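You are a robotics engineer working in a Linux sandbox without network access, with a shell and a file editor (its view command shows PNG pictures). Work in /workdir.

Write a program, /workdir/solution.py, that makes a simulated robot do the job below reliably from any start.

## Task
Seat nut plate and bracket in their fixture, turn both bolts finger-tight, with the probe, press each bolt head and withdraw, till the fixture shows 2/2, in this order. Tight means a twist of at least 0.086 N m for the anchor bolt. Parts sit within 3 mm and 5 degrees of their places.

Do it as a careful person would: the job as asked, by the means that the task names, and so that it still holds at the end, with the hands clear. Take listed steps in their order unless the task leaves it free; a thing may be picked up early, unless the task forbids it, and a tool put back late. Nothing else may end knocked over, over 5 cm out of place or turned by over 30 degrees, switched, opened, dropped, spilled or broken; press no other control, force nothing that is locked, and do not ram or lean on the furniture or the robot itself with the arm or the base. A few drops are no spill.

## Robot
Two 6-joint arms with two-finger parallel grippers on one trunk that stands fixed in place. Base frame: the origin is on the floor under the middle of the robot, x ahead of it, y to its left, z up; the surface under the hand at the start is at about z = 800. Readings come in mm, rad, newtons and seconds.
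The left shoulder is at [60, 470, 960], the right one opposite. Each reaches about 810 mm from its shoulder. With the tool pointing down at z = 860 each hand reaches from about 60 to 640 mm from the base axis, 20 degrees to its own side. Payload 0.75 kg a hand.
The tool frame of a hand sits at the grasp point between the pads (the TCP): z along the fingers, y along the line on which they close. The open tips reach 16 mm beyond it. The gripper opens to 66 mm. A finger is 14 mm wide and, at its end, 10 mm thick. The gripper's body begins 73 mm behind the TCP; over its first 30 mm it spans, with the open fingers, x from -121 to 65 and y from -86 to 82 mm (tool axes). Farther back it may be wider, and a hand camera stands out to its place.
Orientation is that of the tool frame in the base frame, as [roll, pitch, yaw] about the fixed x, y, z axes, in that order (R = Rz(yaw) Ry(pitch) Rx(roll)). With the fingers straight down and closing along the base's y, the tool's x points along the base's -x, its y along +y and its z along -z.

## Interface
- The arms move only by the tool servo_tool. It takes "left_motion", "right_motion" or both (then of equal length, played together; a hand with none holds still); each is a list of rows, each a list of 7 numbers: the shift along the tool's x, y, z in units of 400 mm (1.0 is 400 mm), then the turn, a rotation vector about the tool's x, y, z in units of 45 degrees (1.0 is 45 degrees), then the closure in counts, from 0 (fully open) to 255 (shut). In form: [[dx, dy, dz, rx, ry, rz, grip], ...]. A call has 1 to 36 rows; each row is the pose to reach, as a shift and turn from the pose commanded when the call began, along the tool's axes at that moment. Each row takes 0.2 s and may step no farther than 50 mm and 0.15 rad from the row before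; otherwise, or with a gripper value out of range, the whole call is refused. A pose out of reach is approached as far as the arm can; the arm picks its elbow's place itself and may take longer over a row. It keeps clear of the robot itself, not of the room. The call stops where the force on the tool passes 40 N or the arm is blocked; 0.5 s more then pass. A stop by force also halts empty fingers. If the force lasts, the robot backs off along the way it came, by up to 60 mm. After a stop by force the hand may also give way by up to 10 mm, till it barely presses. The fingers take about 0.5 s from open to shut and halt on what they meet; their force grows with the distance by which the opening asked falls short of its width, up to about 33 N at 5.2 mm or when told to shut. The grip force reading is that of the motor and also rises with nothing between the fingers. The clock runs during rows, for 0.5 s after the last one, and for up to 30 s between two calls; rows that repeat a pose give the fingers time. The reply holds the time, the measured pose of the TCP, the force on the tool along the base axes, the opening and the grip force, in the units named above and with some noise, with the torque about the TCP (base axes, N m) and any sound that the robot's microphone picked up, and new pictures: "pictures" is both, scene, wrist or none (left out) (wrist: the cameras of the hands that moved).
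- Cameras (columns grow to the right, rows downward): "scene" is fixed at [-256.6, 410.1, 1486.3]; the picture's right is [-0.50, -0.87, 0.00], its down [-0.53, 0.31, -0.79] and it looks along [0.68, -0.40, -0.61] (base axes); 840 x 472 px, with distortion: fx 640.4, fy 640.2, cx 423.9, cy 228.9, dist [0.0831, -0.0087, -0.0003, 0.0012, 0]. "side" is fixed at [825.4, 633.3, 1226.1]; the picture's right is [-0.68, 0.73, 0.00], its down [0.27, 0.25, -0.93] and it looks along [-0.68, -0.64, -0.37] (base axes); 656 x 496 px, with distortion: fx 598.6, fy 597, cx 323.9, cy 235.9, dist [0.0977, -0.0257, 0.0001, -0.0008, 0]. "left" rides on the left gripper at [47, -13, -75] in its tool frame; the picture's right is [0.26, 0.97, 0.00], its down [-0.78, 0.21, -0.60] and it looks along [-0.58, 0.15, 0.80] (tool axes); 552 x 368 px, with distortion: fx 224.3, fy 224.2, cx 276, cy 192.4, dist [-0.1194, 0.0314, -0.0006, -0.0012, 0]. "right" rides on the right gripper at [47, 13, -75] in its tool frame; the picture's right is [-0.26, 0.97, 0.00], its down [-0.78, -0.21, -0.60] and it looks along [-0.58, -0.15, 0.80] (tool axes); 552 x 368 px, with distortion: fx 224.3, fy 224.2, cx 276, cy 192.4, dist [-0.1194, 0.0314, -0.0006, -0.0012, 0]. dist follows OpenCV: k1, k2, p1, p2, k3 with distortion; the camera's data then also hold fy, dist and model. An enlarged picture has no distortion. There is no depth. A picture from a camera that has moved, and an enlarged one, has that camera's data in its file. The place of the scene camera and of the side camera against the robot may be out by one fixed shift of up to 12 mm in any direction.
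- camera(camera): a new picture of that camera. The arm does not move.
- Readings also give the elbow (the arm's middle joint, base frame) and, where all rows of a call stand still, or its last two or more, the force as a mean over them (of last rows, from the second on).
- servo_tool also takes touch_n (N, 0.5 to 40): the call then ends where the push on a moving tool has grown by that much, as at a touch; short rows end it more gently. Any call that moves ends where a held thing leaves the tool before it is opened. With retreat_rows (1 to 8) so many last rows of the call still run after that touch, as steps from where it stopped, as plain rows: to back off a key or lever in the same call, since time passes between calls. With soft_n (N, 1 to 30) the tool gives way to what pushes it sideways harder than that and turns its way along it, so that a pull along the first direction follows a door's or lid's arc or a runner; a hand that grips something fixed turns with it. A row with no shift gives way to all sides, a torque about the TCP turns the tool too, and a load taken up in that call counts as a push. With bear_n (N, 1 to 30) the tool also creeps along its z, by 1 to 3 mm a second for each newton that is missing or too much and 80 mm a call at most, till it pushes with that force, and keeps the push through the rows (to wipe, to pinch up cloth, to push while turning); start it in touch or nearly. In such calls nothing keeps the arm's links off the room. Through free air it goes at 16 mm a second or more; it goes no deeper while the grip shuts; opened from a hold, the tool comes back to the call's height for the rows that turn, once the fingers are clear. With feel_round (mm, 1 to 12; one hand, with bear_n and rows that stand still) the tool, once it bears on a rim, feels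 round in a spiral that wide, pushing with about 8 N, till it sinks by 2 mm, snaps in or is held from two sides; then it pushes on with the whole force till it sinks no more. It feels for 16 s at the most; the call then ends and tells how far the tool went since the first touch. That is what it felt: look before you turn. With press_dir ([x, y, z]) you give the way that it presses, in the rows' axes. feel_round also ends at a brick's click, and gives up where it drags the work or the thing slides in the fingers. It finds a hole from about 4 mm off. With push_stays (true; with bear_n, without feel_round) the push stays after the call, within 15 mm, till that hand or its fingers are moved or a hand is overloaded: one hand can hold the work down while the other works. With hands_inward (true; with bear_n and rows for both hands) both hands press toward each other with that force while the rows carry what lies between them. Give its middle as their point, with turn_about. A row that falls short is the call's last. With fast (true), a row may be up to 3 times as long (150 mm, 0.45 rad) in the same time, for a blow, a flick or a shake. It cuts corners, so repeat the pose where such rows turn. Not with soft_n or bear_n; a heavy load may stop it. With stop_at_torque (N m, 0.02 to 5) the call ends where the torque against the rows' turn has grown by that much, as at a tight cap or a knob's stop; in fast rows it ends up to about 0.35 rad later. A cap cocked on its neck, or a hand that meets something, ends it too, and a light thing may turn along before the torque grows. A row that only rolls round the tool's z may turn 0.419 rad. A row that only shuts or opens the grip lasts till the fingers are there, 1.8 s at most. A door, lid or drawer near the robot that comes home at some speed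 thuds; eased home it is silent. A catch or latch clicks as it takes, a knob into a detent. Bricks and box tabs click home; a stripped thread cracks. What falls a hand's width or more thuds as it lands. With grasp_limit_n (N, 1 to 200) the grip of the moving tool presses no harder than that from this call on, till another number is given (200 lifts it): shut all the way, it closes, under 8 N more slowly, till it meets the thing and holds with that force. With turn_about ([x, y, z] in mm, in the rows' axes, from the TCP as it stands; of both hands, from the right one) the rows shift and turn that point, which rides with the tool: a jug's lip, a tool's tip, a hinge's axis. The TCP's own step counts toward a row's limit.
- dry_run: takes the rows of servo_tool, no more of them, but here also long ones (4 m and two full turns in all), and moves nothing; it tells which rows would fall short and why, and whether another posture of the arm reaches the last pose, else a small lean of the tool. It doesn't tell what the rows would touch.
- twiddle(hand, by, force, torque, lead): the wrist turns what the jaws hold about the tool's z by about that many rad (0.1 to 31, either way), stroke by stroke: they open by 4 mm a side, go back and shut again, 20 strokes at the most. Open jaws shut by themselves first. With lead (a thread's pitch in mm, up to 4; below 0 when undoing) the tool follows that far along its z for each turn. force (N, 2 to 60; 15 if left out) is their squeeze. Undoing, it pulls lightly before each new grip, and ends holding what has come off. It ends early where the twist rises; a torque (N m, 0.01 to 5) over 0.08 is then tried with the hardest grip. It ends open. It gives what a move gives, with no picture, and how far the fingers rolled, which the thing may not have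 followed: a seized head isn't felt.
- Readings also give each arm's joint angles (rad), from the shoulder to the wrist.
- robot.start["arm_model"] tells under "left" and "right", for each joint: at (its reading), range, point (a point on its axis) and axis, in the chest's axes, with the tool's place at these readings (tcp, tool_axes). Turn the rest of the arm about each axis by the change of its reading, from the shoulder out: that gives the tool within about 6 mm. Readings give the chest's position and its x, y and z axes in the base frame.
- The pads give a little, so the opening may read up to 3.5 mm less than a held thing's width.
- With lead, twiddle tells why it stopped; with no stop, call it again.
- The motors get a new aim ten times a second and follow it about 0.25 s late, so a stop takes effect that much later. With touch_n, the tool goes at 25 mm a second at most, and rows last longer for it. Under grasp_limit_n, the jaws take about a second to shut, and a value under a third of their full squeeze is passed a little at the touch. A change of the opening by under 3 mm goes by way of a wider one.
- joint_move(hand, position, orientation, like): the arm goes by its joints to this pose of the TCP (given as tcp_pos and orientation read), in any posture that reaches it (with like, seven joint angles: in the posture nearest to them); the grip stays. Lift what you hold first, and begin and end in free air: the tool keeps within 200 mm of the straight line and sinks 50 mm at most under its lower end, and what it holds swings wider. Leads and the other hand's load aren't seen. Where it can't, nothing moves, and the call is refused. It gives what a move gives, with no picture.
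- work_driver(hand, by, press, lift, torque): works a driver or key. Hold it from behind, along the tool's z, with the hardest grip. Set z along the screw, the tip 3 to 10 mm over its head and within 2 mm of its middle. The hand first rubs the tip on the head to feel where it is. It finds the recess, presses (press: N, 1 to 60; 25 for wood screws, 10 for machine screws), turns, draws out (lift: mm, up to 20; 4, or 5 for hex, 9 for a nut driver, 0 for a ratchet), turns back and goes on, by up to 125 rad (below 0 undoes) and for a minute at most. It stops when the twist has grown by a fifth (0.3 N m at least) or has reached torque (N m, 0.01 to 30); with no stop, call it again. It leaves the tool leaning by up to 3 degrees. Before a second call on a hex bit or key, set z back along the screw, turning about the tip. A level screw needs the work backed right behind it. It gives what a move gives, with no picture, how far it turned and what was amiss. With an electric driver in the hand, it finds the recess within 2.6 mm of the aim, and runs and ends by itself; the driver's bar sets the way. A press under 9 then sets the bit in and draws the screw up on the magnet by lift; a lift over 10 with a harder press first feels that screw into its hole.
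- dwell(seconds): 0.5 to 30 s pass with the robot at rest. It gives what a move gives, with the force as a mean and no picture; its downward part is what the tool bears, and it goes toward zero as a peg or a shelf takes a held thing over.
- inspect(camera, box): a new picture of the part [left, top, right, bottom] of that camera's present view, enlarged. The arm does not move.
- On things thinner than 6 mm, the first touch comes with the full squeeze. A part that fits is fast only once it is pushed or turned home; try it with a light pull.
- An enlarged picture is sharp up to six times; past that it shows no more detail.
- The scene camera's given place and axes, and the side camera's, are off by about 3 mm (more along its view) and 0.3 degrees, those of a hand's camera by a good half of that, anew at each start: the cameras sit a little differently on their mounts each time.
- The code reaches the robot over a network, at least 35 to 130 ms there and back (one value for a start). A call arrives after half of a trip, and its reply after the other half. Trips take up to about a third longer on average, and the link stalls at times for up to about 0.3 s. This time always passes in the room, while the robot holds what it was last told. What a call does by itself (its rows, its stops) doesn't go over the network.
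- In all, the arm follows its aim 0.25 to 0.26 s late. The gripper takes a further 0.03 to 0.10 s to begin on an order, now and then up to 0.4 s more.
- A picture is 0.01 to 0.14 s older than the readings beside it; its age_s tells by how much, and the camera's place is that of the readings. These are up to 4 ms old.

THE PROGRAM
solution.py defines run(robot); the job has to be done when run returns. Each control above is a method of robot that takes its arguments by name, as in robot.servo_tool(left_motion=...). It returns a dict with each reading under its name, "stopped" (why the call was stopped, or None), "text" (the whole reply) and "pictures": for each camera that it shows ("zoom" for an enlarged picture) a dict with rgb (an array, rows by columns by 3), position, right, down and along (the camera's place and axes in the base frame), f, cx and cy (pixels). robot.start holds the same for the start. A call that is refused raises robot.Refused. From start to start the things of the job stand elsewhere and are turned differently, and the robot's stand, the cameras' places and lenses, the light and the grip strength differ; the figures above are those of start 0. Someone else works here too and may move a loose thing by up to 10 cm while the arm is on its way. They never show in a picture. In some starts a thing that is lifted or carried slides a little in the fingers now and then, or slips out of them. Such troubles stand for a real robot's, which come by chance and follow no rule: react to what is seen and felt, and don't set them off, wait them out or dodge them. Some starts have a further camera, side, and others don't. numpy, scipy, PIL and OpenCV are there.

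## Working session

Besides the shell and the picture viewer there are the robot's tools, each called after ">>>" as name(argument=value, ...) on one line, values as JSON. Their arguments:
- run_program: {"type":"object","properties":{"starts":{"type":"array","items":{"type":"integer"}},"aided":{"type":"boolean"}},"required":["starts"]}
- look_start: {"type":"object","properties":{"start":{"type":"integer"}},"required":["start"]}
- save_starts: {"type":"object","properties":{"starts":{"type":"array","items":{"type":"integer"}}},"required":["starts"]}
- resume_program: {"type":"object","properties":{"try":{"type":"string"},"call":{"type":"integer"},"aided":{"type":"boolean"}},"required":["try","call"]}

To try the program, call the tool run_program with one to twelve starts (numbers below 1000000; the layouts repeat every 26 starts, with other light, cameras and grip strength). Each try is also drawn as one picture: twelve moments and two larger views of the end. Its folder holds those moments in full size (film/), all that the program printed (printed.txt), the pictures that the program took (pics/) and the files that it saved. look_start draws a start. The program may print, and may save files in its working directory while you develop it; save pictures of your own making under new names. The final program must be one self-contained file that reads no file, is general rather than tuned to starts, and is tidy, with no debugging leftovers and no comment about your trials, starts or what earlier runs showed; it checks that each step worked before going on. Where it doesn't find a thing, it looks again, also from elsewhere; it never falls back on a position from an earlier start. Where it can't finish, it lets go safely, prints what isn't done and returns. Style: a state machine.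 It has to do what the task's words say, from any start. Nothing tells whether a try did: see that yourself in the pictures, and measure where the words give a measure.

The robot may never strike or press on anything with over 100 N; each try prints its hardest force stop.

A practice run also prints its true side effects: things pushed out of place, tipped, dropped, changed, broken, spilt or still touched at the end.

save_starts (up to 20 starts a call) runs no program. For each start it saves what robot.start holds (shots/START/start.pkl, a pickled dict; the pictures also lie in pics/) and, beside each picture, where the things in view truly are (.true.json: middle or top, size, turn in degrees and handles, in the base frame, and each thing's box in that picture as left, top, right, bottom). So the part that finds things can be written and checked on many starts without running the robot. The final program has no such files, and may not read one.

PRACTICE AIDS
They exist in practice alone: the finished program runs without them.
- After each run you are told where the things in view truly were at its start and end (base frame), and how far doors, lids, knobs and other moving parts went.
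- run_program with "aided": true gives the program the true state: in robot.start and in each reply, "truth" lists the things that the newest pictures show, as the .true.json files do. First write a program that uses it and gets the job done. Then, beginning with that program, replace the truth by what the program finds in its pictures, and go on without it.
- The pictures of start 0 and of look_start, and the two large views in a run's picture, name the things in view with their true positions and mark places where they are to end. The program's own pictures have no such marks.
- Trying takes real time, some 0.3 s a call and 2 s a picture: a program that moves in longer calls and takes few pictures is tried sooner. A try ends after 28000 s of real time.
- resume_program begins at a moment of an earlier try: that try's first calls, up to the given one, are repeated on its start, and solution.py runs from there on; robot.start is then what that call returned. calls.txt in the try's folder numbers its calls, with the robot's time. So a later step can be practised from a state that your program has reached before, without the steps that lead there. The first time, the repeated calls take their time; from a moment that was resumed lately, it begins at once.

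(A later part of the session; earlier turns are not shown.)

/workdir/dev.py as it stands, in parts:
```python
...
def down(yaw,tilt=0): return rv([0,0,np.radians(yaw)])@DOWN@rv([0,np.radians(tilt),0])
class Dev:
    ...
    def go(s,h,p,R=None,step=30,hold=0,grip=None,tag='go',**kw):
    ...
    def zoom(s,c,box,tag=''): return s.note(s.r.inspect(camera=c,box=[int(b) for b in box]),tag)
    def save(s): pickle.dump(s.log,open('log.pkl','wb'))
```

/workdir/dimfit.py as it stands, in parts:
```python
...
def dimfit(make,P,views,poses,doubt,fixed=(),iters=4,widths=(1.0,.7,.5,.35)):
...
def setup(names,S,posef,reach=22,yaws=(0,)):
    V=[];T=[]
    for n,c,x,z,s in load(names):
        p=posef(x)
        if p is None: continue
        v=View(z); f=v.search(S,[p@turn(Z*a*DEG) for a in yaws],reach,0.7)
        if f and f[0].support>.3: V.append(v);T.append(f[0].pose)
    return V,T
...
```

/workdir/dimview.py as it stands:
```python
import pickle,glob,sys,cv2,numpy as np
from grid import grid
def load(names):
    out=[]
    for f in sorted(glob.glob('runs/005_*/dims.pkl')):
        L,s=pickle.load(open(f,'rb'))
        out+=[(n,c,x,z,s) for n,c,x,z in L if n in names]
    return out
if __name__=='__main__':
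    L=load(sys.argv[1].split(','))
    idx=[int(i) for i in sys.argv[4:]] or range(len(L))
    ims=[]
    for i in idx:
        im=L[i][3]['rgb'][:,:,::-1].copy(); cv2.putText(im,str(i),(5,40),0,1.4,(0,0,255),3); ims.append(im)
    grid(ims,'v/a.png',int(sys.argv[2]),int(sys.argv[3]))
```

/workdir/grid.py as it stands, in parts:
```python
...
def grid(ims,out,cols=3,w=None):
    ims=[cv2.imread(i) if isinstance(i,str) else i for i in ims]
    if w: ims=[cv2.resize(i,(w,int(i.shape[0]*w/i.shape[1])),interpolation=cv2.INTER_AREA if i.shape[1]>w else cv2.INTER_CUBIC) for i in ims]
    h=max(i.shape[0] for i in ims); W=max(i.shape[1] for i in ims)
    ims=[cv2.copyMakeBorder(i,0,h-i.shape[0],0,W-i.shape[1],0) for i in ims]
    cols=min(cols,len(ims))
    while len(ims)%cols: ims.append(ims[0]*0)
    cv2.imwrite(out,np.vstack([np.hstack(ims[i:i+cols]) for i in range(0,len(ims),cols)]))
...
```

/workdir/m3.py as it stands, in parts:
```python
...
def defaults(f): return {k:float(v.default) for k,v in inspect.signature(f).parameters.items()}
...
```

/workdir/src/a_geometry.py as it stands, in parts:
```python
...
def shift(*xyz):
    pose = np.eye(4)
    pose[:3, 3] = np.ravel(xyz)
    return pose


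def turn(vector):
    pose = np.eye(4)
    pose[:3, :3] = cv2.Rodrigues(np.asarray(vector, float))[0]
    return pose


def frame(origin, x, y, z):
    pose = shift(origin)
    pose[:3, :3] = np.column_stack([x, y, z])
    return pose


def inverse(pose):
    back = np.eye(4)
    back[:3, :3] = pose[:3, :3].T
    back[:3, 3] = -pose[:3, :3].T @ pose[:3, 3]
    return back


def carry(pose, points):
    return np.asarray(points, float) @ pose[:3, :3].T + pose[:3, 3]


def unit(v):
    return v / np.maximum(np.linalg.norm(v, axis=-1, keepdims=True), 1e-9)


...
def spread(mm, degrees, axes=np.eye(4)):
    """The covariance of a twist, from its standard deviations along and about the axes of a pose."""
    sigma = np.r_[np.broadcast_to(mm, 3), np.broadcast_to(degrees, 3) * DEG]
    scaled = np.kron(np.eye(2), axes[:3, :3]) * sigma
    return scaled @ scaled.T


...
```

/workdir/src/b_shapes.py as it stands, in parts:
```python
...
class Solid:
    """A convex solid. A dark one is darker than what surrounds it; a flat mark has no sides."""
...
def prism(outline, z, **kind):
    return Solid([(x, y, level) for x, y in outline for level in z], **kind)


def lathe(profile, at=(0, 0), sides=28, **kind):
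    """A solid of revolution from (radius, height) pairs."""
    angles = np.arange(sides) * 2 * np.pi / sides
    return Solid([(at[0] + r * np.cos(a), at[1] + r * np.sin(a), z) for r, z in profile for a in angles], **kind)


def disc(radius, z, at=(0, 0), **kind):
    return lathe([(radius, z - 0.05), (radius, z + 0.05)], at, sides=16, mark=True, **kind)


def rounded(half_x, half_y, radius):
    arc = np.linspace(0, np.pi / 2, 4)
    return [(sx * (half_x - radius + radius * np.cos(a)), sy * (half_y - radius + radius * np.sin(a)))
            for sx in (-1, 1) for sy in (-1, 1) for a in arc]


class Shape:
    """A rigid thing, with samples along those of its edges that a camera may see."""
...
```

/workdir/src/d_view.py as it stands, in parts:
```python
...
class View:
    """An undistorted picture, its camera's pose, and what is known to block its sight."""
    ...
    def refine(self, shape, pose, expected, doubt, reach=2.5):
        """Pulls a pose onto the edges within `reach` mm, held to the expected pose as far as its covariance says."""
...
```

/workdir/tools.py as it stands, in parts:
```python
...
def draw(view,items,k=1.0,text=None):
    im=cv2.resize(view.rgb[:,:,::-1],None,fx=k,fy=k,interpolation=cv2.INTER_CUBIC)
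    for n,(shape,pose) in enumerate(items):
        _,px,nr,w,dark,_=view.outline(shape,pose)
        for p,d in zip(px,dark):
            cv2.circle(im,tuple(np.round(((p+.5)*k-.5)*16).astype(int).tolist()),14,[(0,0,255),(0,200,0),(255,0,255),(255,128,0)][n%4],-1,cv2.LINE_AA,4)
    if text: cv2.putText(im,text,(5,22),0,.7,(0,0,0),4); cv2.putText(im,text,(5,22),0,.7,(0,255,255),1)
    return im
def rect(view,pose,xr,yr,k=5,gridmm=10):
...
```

View /workdir/v/a.png

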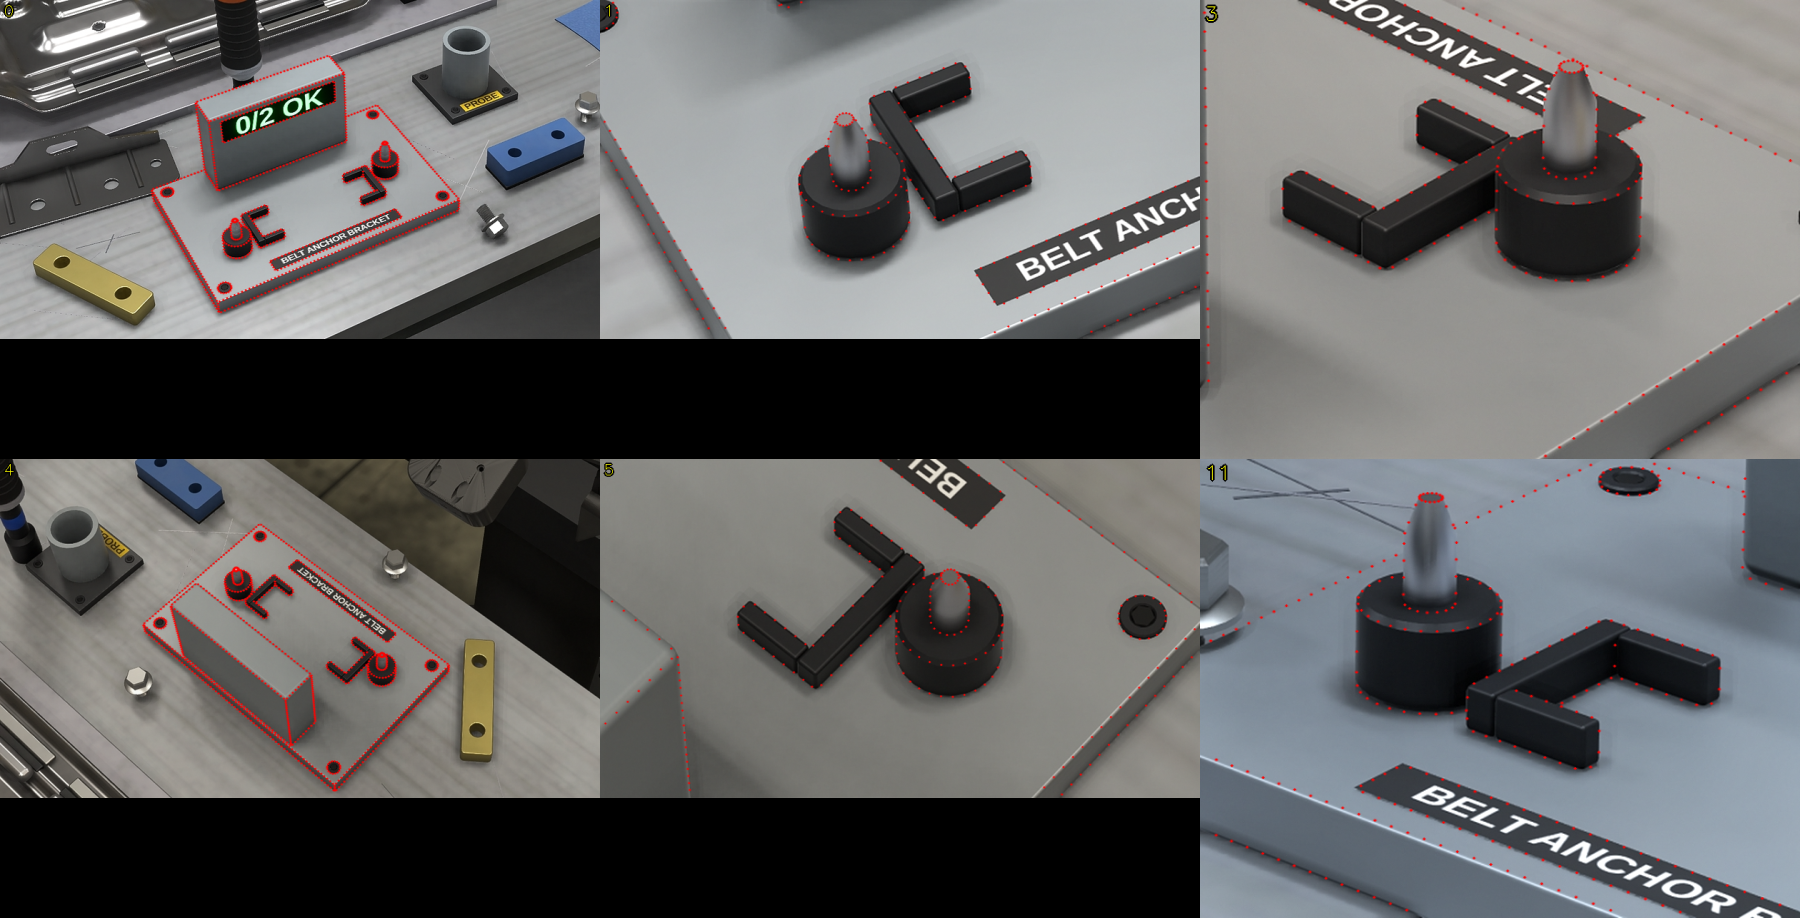

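```bash
cd /workdir; cat > m4.py <<'E'
from dimfit import *
from m3 import defaults
import sys
def bracket(hx=31,hy=85,c=12,t=3,f0=27,f1=31,fy=80.5,fz0=13.5,ty=40,tz=20,ty1=24,top=38,bx=-7,by=30,br=6.3,p1=-15,p2=3,py=70,pr=4.8,ry=52,rw=2.3,r0=-20.5,sz0=19,sz1=29.5,sw=13):
    s=[prism([(-hx,-hy+c),(-hx+c,-hy),(hx-3,-hy),(hx,-hy+3),(hx,hy-3),(hx-3,hy),(-hx+c,hy),(-hx,hy-c)],(0,t))]
    s+=[Solid([(x,g*y,z) for x in(f0,f1) for g in(1,-1) for y,z in pr_]) for pr_ in (((fy,t),(fy,fz0),(ty,tz)),((ty,tz-.01),(ty1,top)))]
    s+=[disc(br,t,(bx,g*by)) for g in(1,-1)]+[disc(pr,t,(p1,py)),disc(pr,t,(p2,-py))]
    s+=[box((r0,f0),(y-rw,y+rw),(t-.05,t+.05),mark=True) for y in(-ry,0,ry)]
    s+=[Solid([(x+e,y,(sz0+sz1)/2+z) for e in(-.05,.05) for y,z in rounded(sw,(sz1-sz0)/2,4.5)],mark=True) for x in(f0,f1)]
    return Shape(s,3)
def plate(hx=12,hy=50,h=14,by=30,br=5.3):
    return Shape([prism(rounded(hx,hy,2.5),(0,h))]+[disc(br,h,(0,g*by)) for g in(1,-1)],2.5)
def bolt(r=4.8,L=16,fr=11,ft=1.3,f2=2.2,r2=7.5,af=7.5,top=26,ch=1):
    return Shape([lathe([(r-.7,0),(r,.8),(r,L)],sides=20),lathe([(fr,L),(fr,L+ft),(r2,L+f2)]),lathe([(af/np.cos(np.pi/6),L+f2-.5),(af/np.cos(np.pi/6),top-ch/2)],sides=6)],1.2)
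def probe(r0=12,z0=26,r1=9,z1=30,z2=64,z3=70,r3=16,z4=76,z5=150,rc=17,z6=176,rt=14,top=180,b0=42,b1=53,r2=10.5):
    return Shape([lathe([(r0,0),(r0,z0),(r1,z1)],dark=True),lathe([(r1,z1),(r1,b0)],dark=True),lathe([(r1+.3,b0),(r1+.3,b1)]),lathe([(r1,b1),(r1,z2)],dark=True),lathe([(r2,z2),(r3,z3),(r3,z4)]),lathe([(r3,z4),(r3,z5)],dark=True),lathe([(rc,z5),(rc,z6),(rt,top)])],3)
def holder(hx=35,hy=35,t=8,ro=19,ri=15,top=55,s=27,sr=4.5,l0=-32,l1=-22,ly=19):
    return Shape([box((-hx,hx),(-hy,hy),(0,t),dark=True),lathe([(ro,t),(ro,top)]),disc(ri,top),box((l0,l1),(-ly,ly),(t-.05,t+.05),mark=True)],3)
def block(hx=16,hy=40,h=22,by=20,br=5.6):
    return Shape([prism(rounded(hx,hy,3),(0,h))]+[disc(br,h,(0,g*by),dark=True) for g in(1,-1)],2.5)
flat=lambda x:shift(x['centre'][0],x['centre'][1],800)@turn(Z*(x['yaw']+90)*DEG) if x['tilt']==0 else None
jobs={'bracket':(bracket,'anchor bracket',flat,('hy',),(0,)),'plate':(plate,'nut plate',flat,(),(0,)),'bolt':(bolt,'anchor bolt',flat,('top',),(0,15,30,45)),
'probe':(probe,'probe',flat,('top',),(0,)),'holder':(holder,'holder',lambda x:shift(x['centre'][0]+42,x['centre'][1]-190,800),(),(0,)),'block':(block,'bolt block',flat,(),(0,))}
if __name__=='__main__':
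  ims=[]
  for n in sys.argv[1:]:
    f,name,pf,fixed,yaws=jobs[n]
    V,T=setup([name],f(),pf,yaws=yaws)
    P,T=dimfit(f,defaults(f),V,T,spread(6,[.3,.3,10 if n=='bolt' else 1]),fixed=fixed,iters=6)
    if n=='holder': print([(t[:3,3]-[x['centre'][0],x['centre'][1],800]).round() for t,(_,_,x,_,_) in zip(T,load([name]))])
    ims+=[draw(V[i],[(f(**P),T[i])],1,str(i))[:472,:656] if V[i].size[0]<700 else draw(V[i],[(f(**P),T[i])],1,str(i))[:472,92:748] for i in (1,2,3,5)]
  grid(ims,'v/a.png',4,470)
E
time python3 m4.py bracket plate bolt probe holder block
```

```text
[0.68, 0.78, 0.8, 0.71, 0.84, 0.72, 0.8, 0.64, 0.61, 0.76, 0.83, 0.71]
hx=31.08, c=12.07, t=2.23, f0=28.08, f1=31.04, fy=80.04, fz0=13.57, ty=40.02, tz=19.69, ty1=23.92, top=37.80, bx=-7.09, by=30.04, br=6.33, p1=-15.05, p2=2.93, py=70.11, pr=4.78, ry=52.24, rw=1.87, r0=-21.09, sz0=18.99, sz1=29.77, sw=12.94
[0.94, 0.83, 0.82, 0.69, 0.91, 0.75, 0.89, 0.73, 0.93, 0.93, 0.82, 0.89]
hx=11.78, hy=50.07, h=13.53, by=30.19, br=6.12
[0.67, 0.65, 0.77, 0.69, 0.68, 0.65, 0.77, 0.76, 0.54, 0.57, 0.74, 0.77, 0.76, 0.74, 0.8, 0.72, 0.65, 0.67, 0.75, 0.72, 0.66, 0.55]
r=4.91, L=16.40, fr=11.11, ft=0.02, f2=1.88, r2=7.50, af=6.98, ch=-0.76
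[0.43, 0.7, 0.7, 0.66, 0.68, 0.66, 0.73, 0.71, 0.63, 0.61]
r0=12.85, z0=25.69, r1=8.91, z1=29.85, z2=65.36, z3=70.81, r3=16.11, z4=76.00, z5=148.59, rc=16.88, z6=176.15, rt=14.10, b0=43.80, b1=49.84, r2=11.60
[0.74, 0.73, 0.7, 0.71, 0.68, 0.77, 0.69, 0.71, 0.74, 0.5, 0.74, 0.6]
hx=35.00, hy=35.03, t=7.78, ro=21.12, ri=17.34, top=58.27, s=27.00, sr=4.50, l0=-33.33, l1=-23.10, ly=20.11
[array([  66., -197.,   -4.]), array([  57., -199.,    7.]), array([  59., -198.,    5.]), array([  47., -192.,    3.]), array([  53., -185.,    3.]), array([  62., -193.,    6.]), array([  54., -192.,    0.]), array([  51., -189.,    8.]), array([  63., -185.,   10.]), array([  56., -195.,    6.]), array([  60., -187.,    6.]), array([  56., -190.,    4.])]
[0.96, 0.36, 0.95, 0.74, 0.95, 0.94, 0.95, 0.96, 0.93, 0.69, 0.95, 0.92]
hx=16.01, hy=40.18, h=21.48, by=22.11, br=5.81
real	1m15.305s
user	1m8.788s
sys	0m6.663s
```

View /workdir/v/a.png

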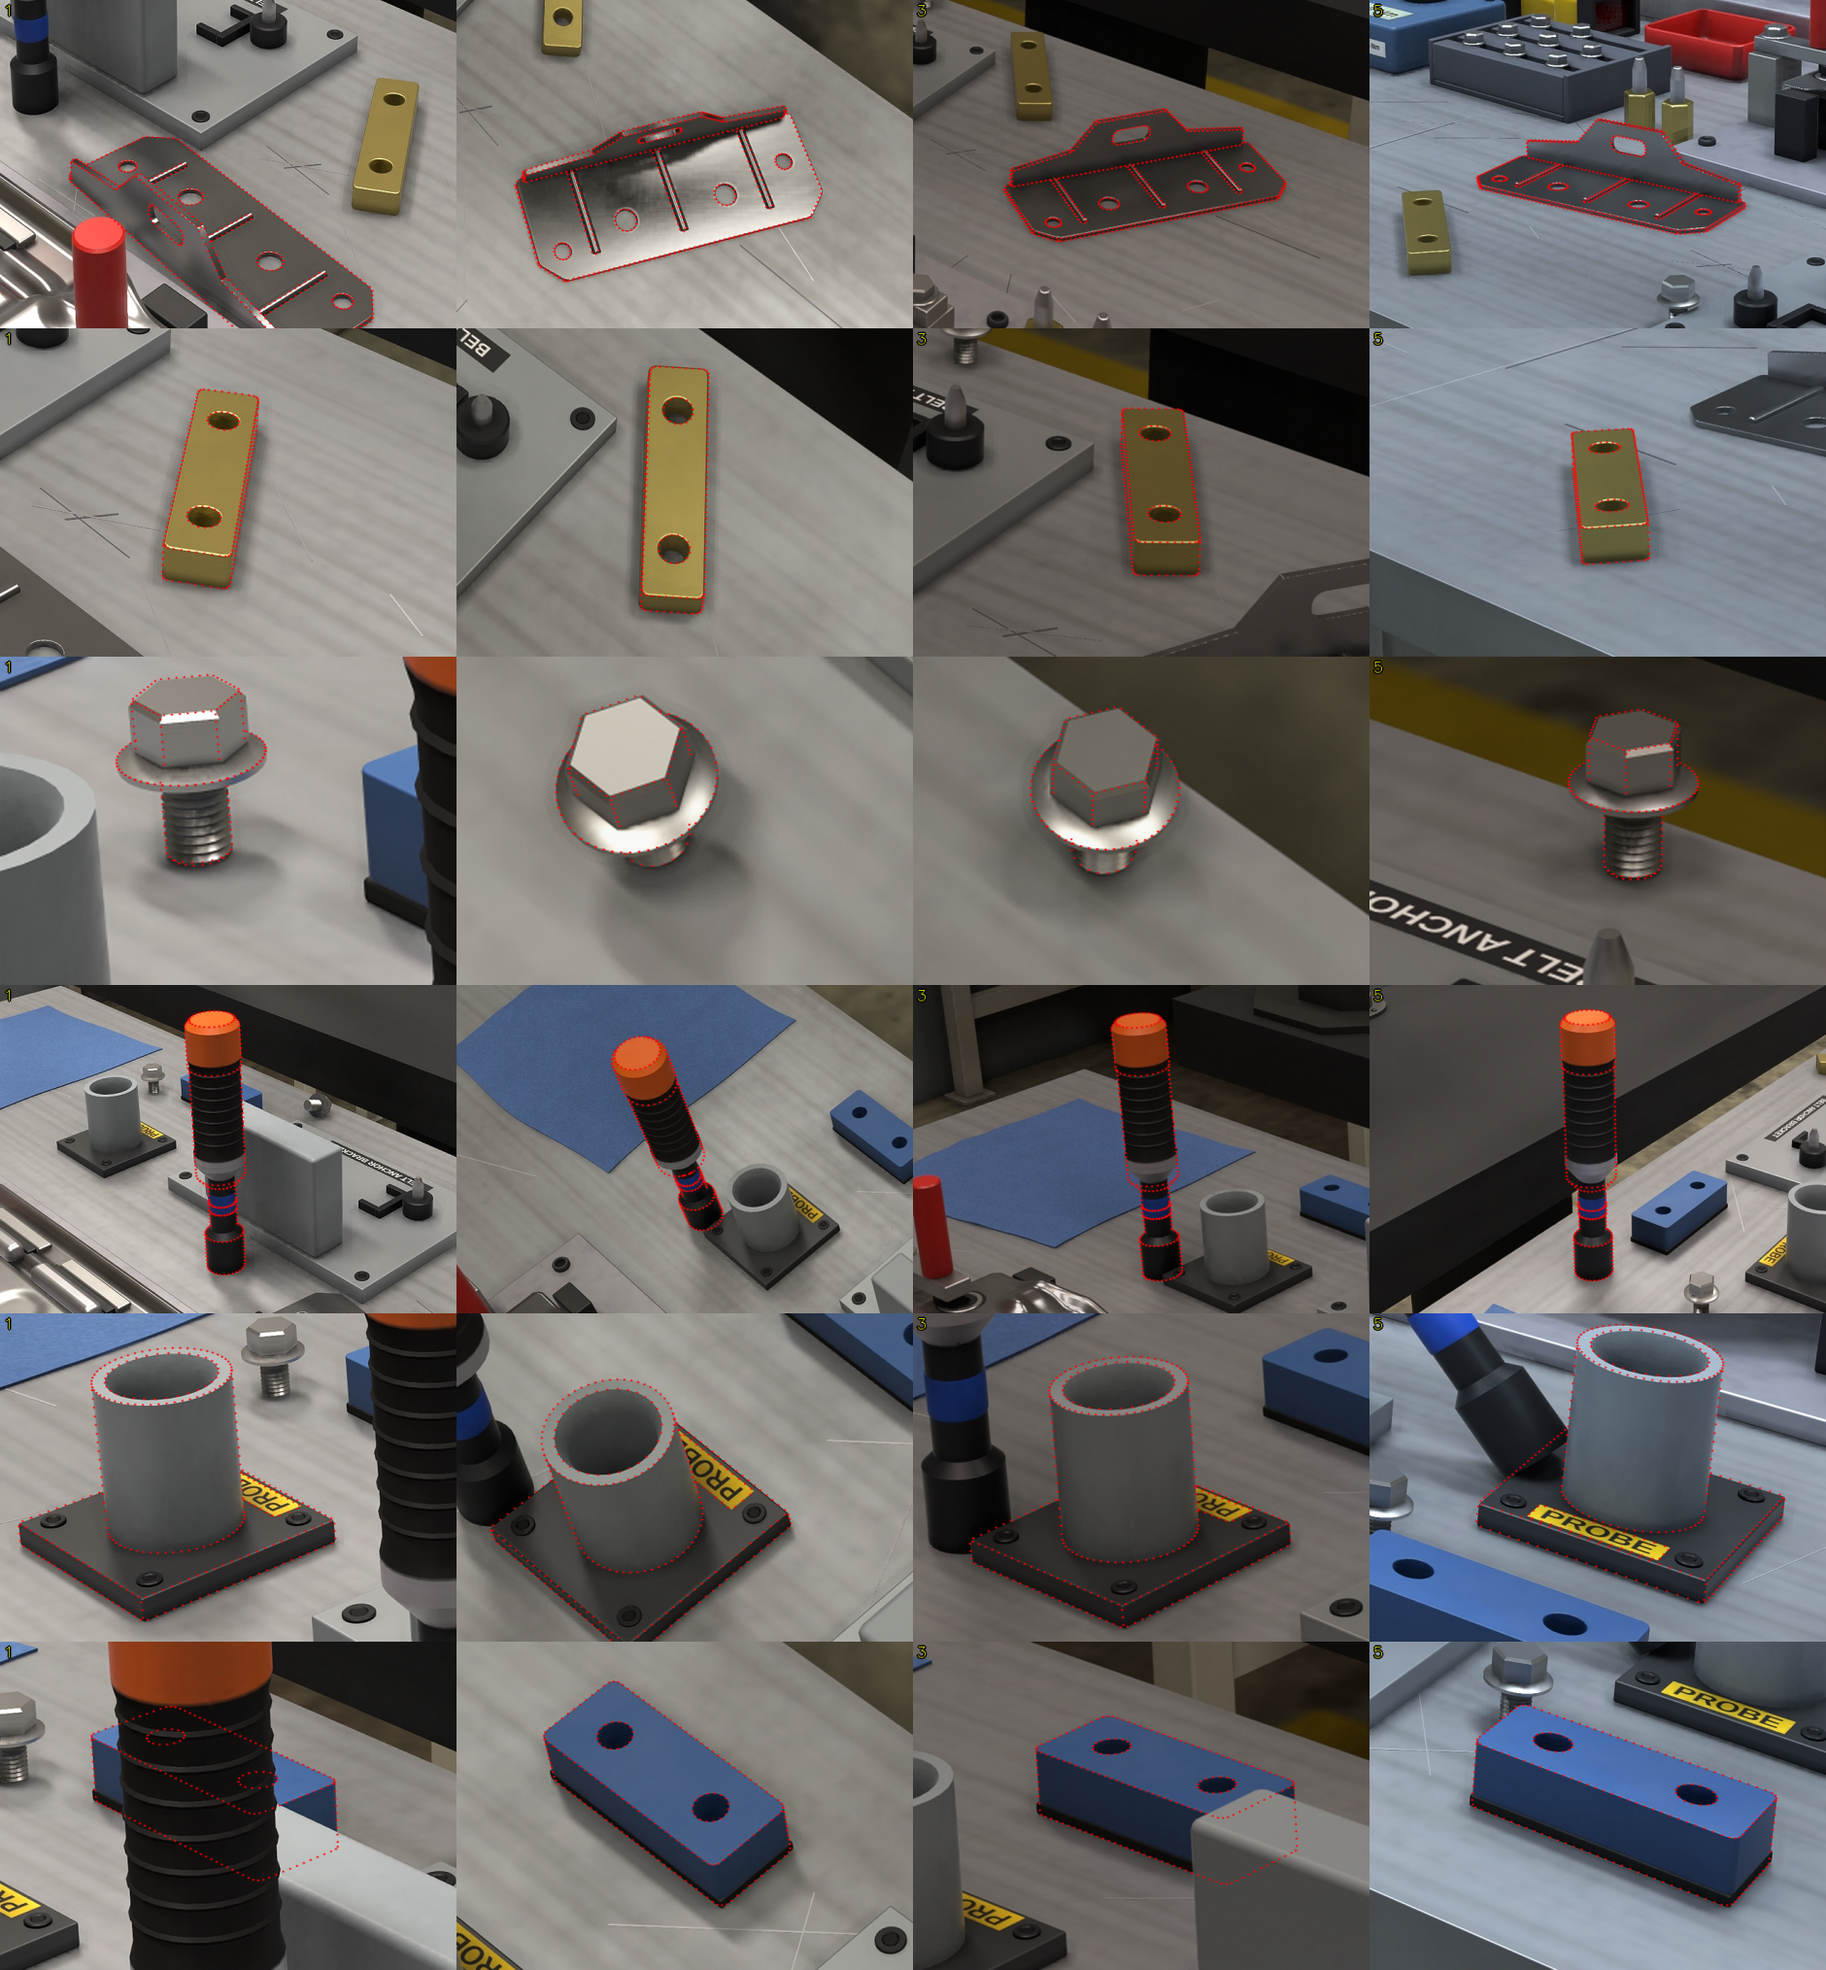

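```bash
cd /workdir; cat > m5.py <<'E'
from m4 import *
ims=[]
def side(v,T):
    d=v.eye-T[:3,3]; d[2]=0; d=unit(d); return frame(T[:3,3],np.cross(Z,d),Z,d)
S=probe(r0=13,z2=71,z3=77,z4=82,z5=154)
V,T=setup(['probe'],S,flat)
for i in (1,5):
    f=V[i].refine(S,T[i],T[i],spread(6,.3)); ims.append(rect(V[i],side(V[i],f.pose),(-25,25),(-8,188),5,5 if i==1 else 10))
S=bolt(af=7,ft=1.2,f2=3)
V,T=setup(['anchor bolt'],S,flat,yaws=(0,15,30,45)); b=[]
for i in (1,5):
    f=V[i].refine(S,T[i],T[i],spread(6,[.3,.3,10])); b.append(rect(V[i],side(V[i],f.pose),(-15,15),(-3,31),14,5))
ims.append(np.vstack(b))
L=load(['left','right'])
from scipy.spatial.transform import Rotation as Rot
g=[]
for i,pl in ((16,'xz'),(17,'yz'),(9,'xz'),(14,'yz')):
    n,c,x,z,s=L[i]; v=View(z); T=frame(s[n+'_tcp_pos'],*Rot.from_euler('xyz',s[n+'_orientation']).as_matrix().T)
    print(i,n,unit(carry(inverse(T),v.eye)).round(2))
    P=T@(frame((0,0,0),X,-Z,Y) if pl=='xz' else frame((0,0,0),Y,-Z,-X))
    im=rect(v,P,(-130,110) if pl=='xz' else (-120,120),(-35,170),2.4,20); g.append(np.clip(im.astype(float)*1.6,0,255).astype(np.uint8))
ims.append(np.vstack([np.hstack(g[:2]),np.hstack(g[2:])]))
H=max(i.shape[0] for i in ims)
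cv2.imwrite('v/a.png',np.hstack([cv2.copyMakeBorder(i,0,H-i.shape[0],0,0,0) for i in ims]))
E
python3 m5.py
```

```text
16 right [-0.12 -0.87 -0.48]
17 left [-0.81  0.55 -0.19]
9 left [ 0.63 -0.76 -0.15]
14 right [-0.59 -0.79 -0.17]
```

View /workdir/v/a.png

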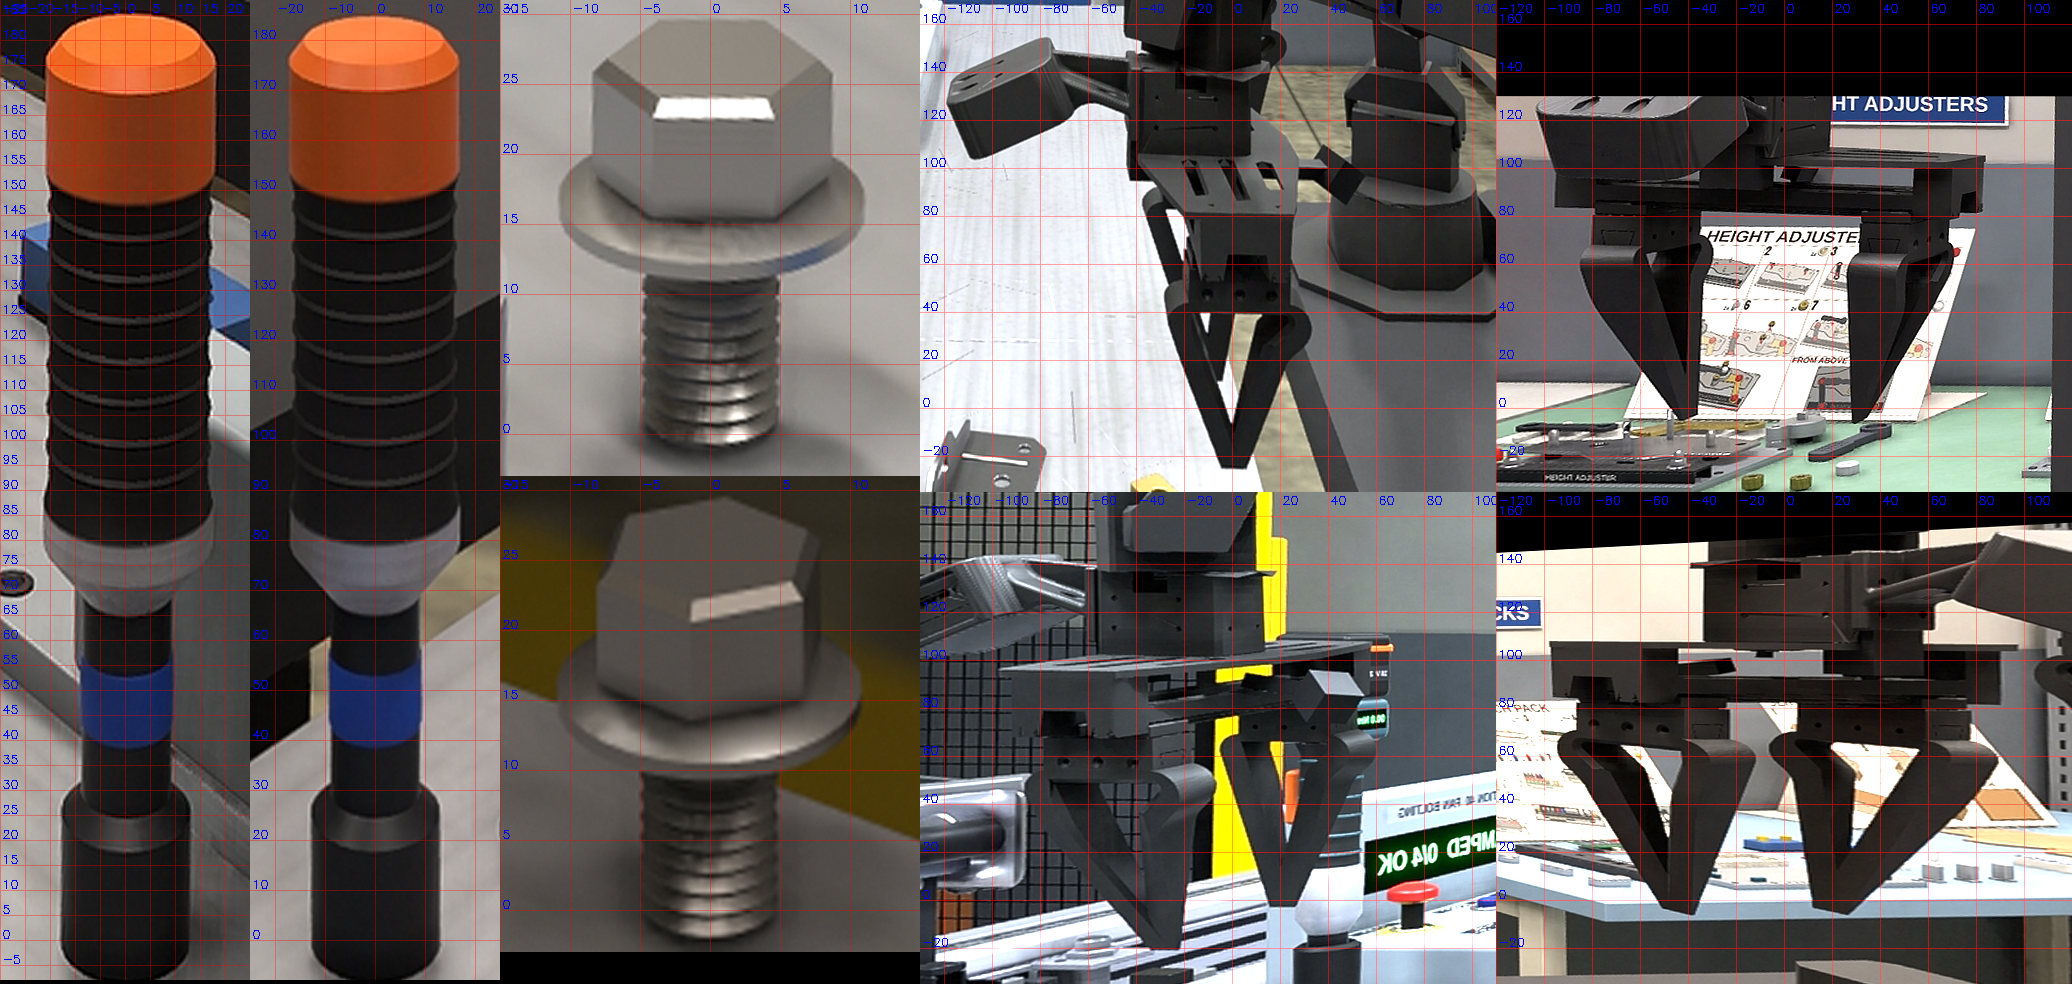

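```bash
cd /workdir; cat > prog.py <<'E'
def run(robot):
    d=Dev(robot)
    d.go('right',[300,-400,1100],down(0))
    h='left'
    for h,p in (('left',[330,620,900]),('right',[330,-400,900])):
        d.go(h,[p[0],p[1],1060],down(0))
        d.go(h,p,down(0,0),hold=1)
        for g in (0,80,160,220,255):
            d.go(h,p,grip=g,hold=4,tag=f'grip{g}')
            d.zoom(h,[0,0,552,368],tag=f'{h}{g}'); d.zoom(h,[170,90,380,230],tag=f'z{h}{g}')
    h='left'
    d.go(h,[330,620,850],hold=2,grip=160)
    r=d.go(h,[330,620,790],step=2,touch_n=5,tag='touch'); print(r['text'])
    d.zoom(h,[170,90,380,230],tag='touch')
    r=robot.dwell(seconds=1); print(r['text'])
    d.go(h,[330,620,900])
    d.save()
E
cat dev.py prog.py > solution.py
```

```text
(no output)
```

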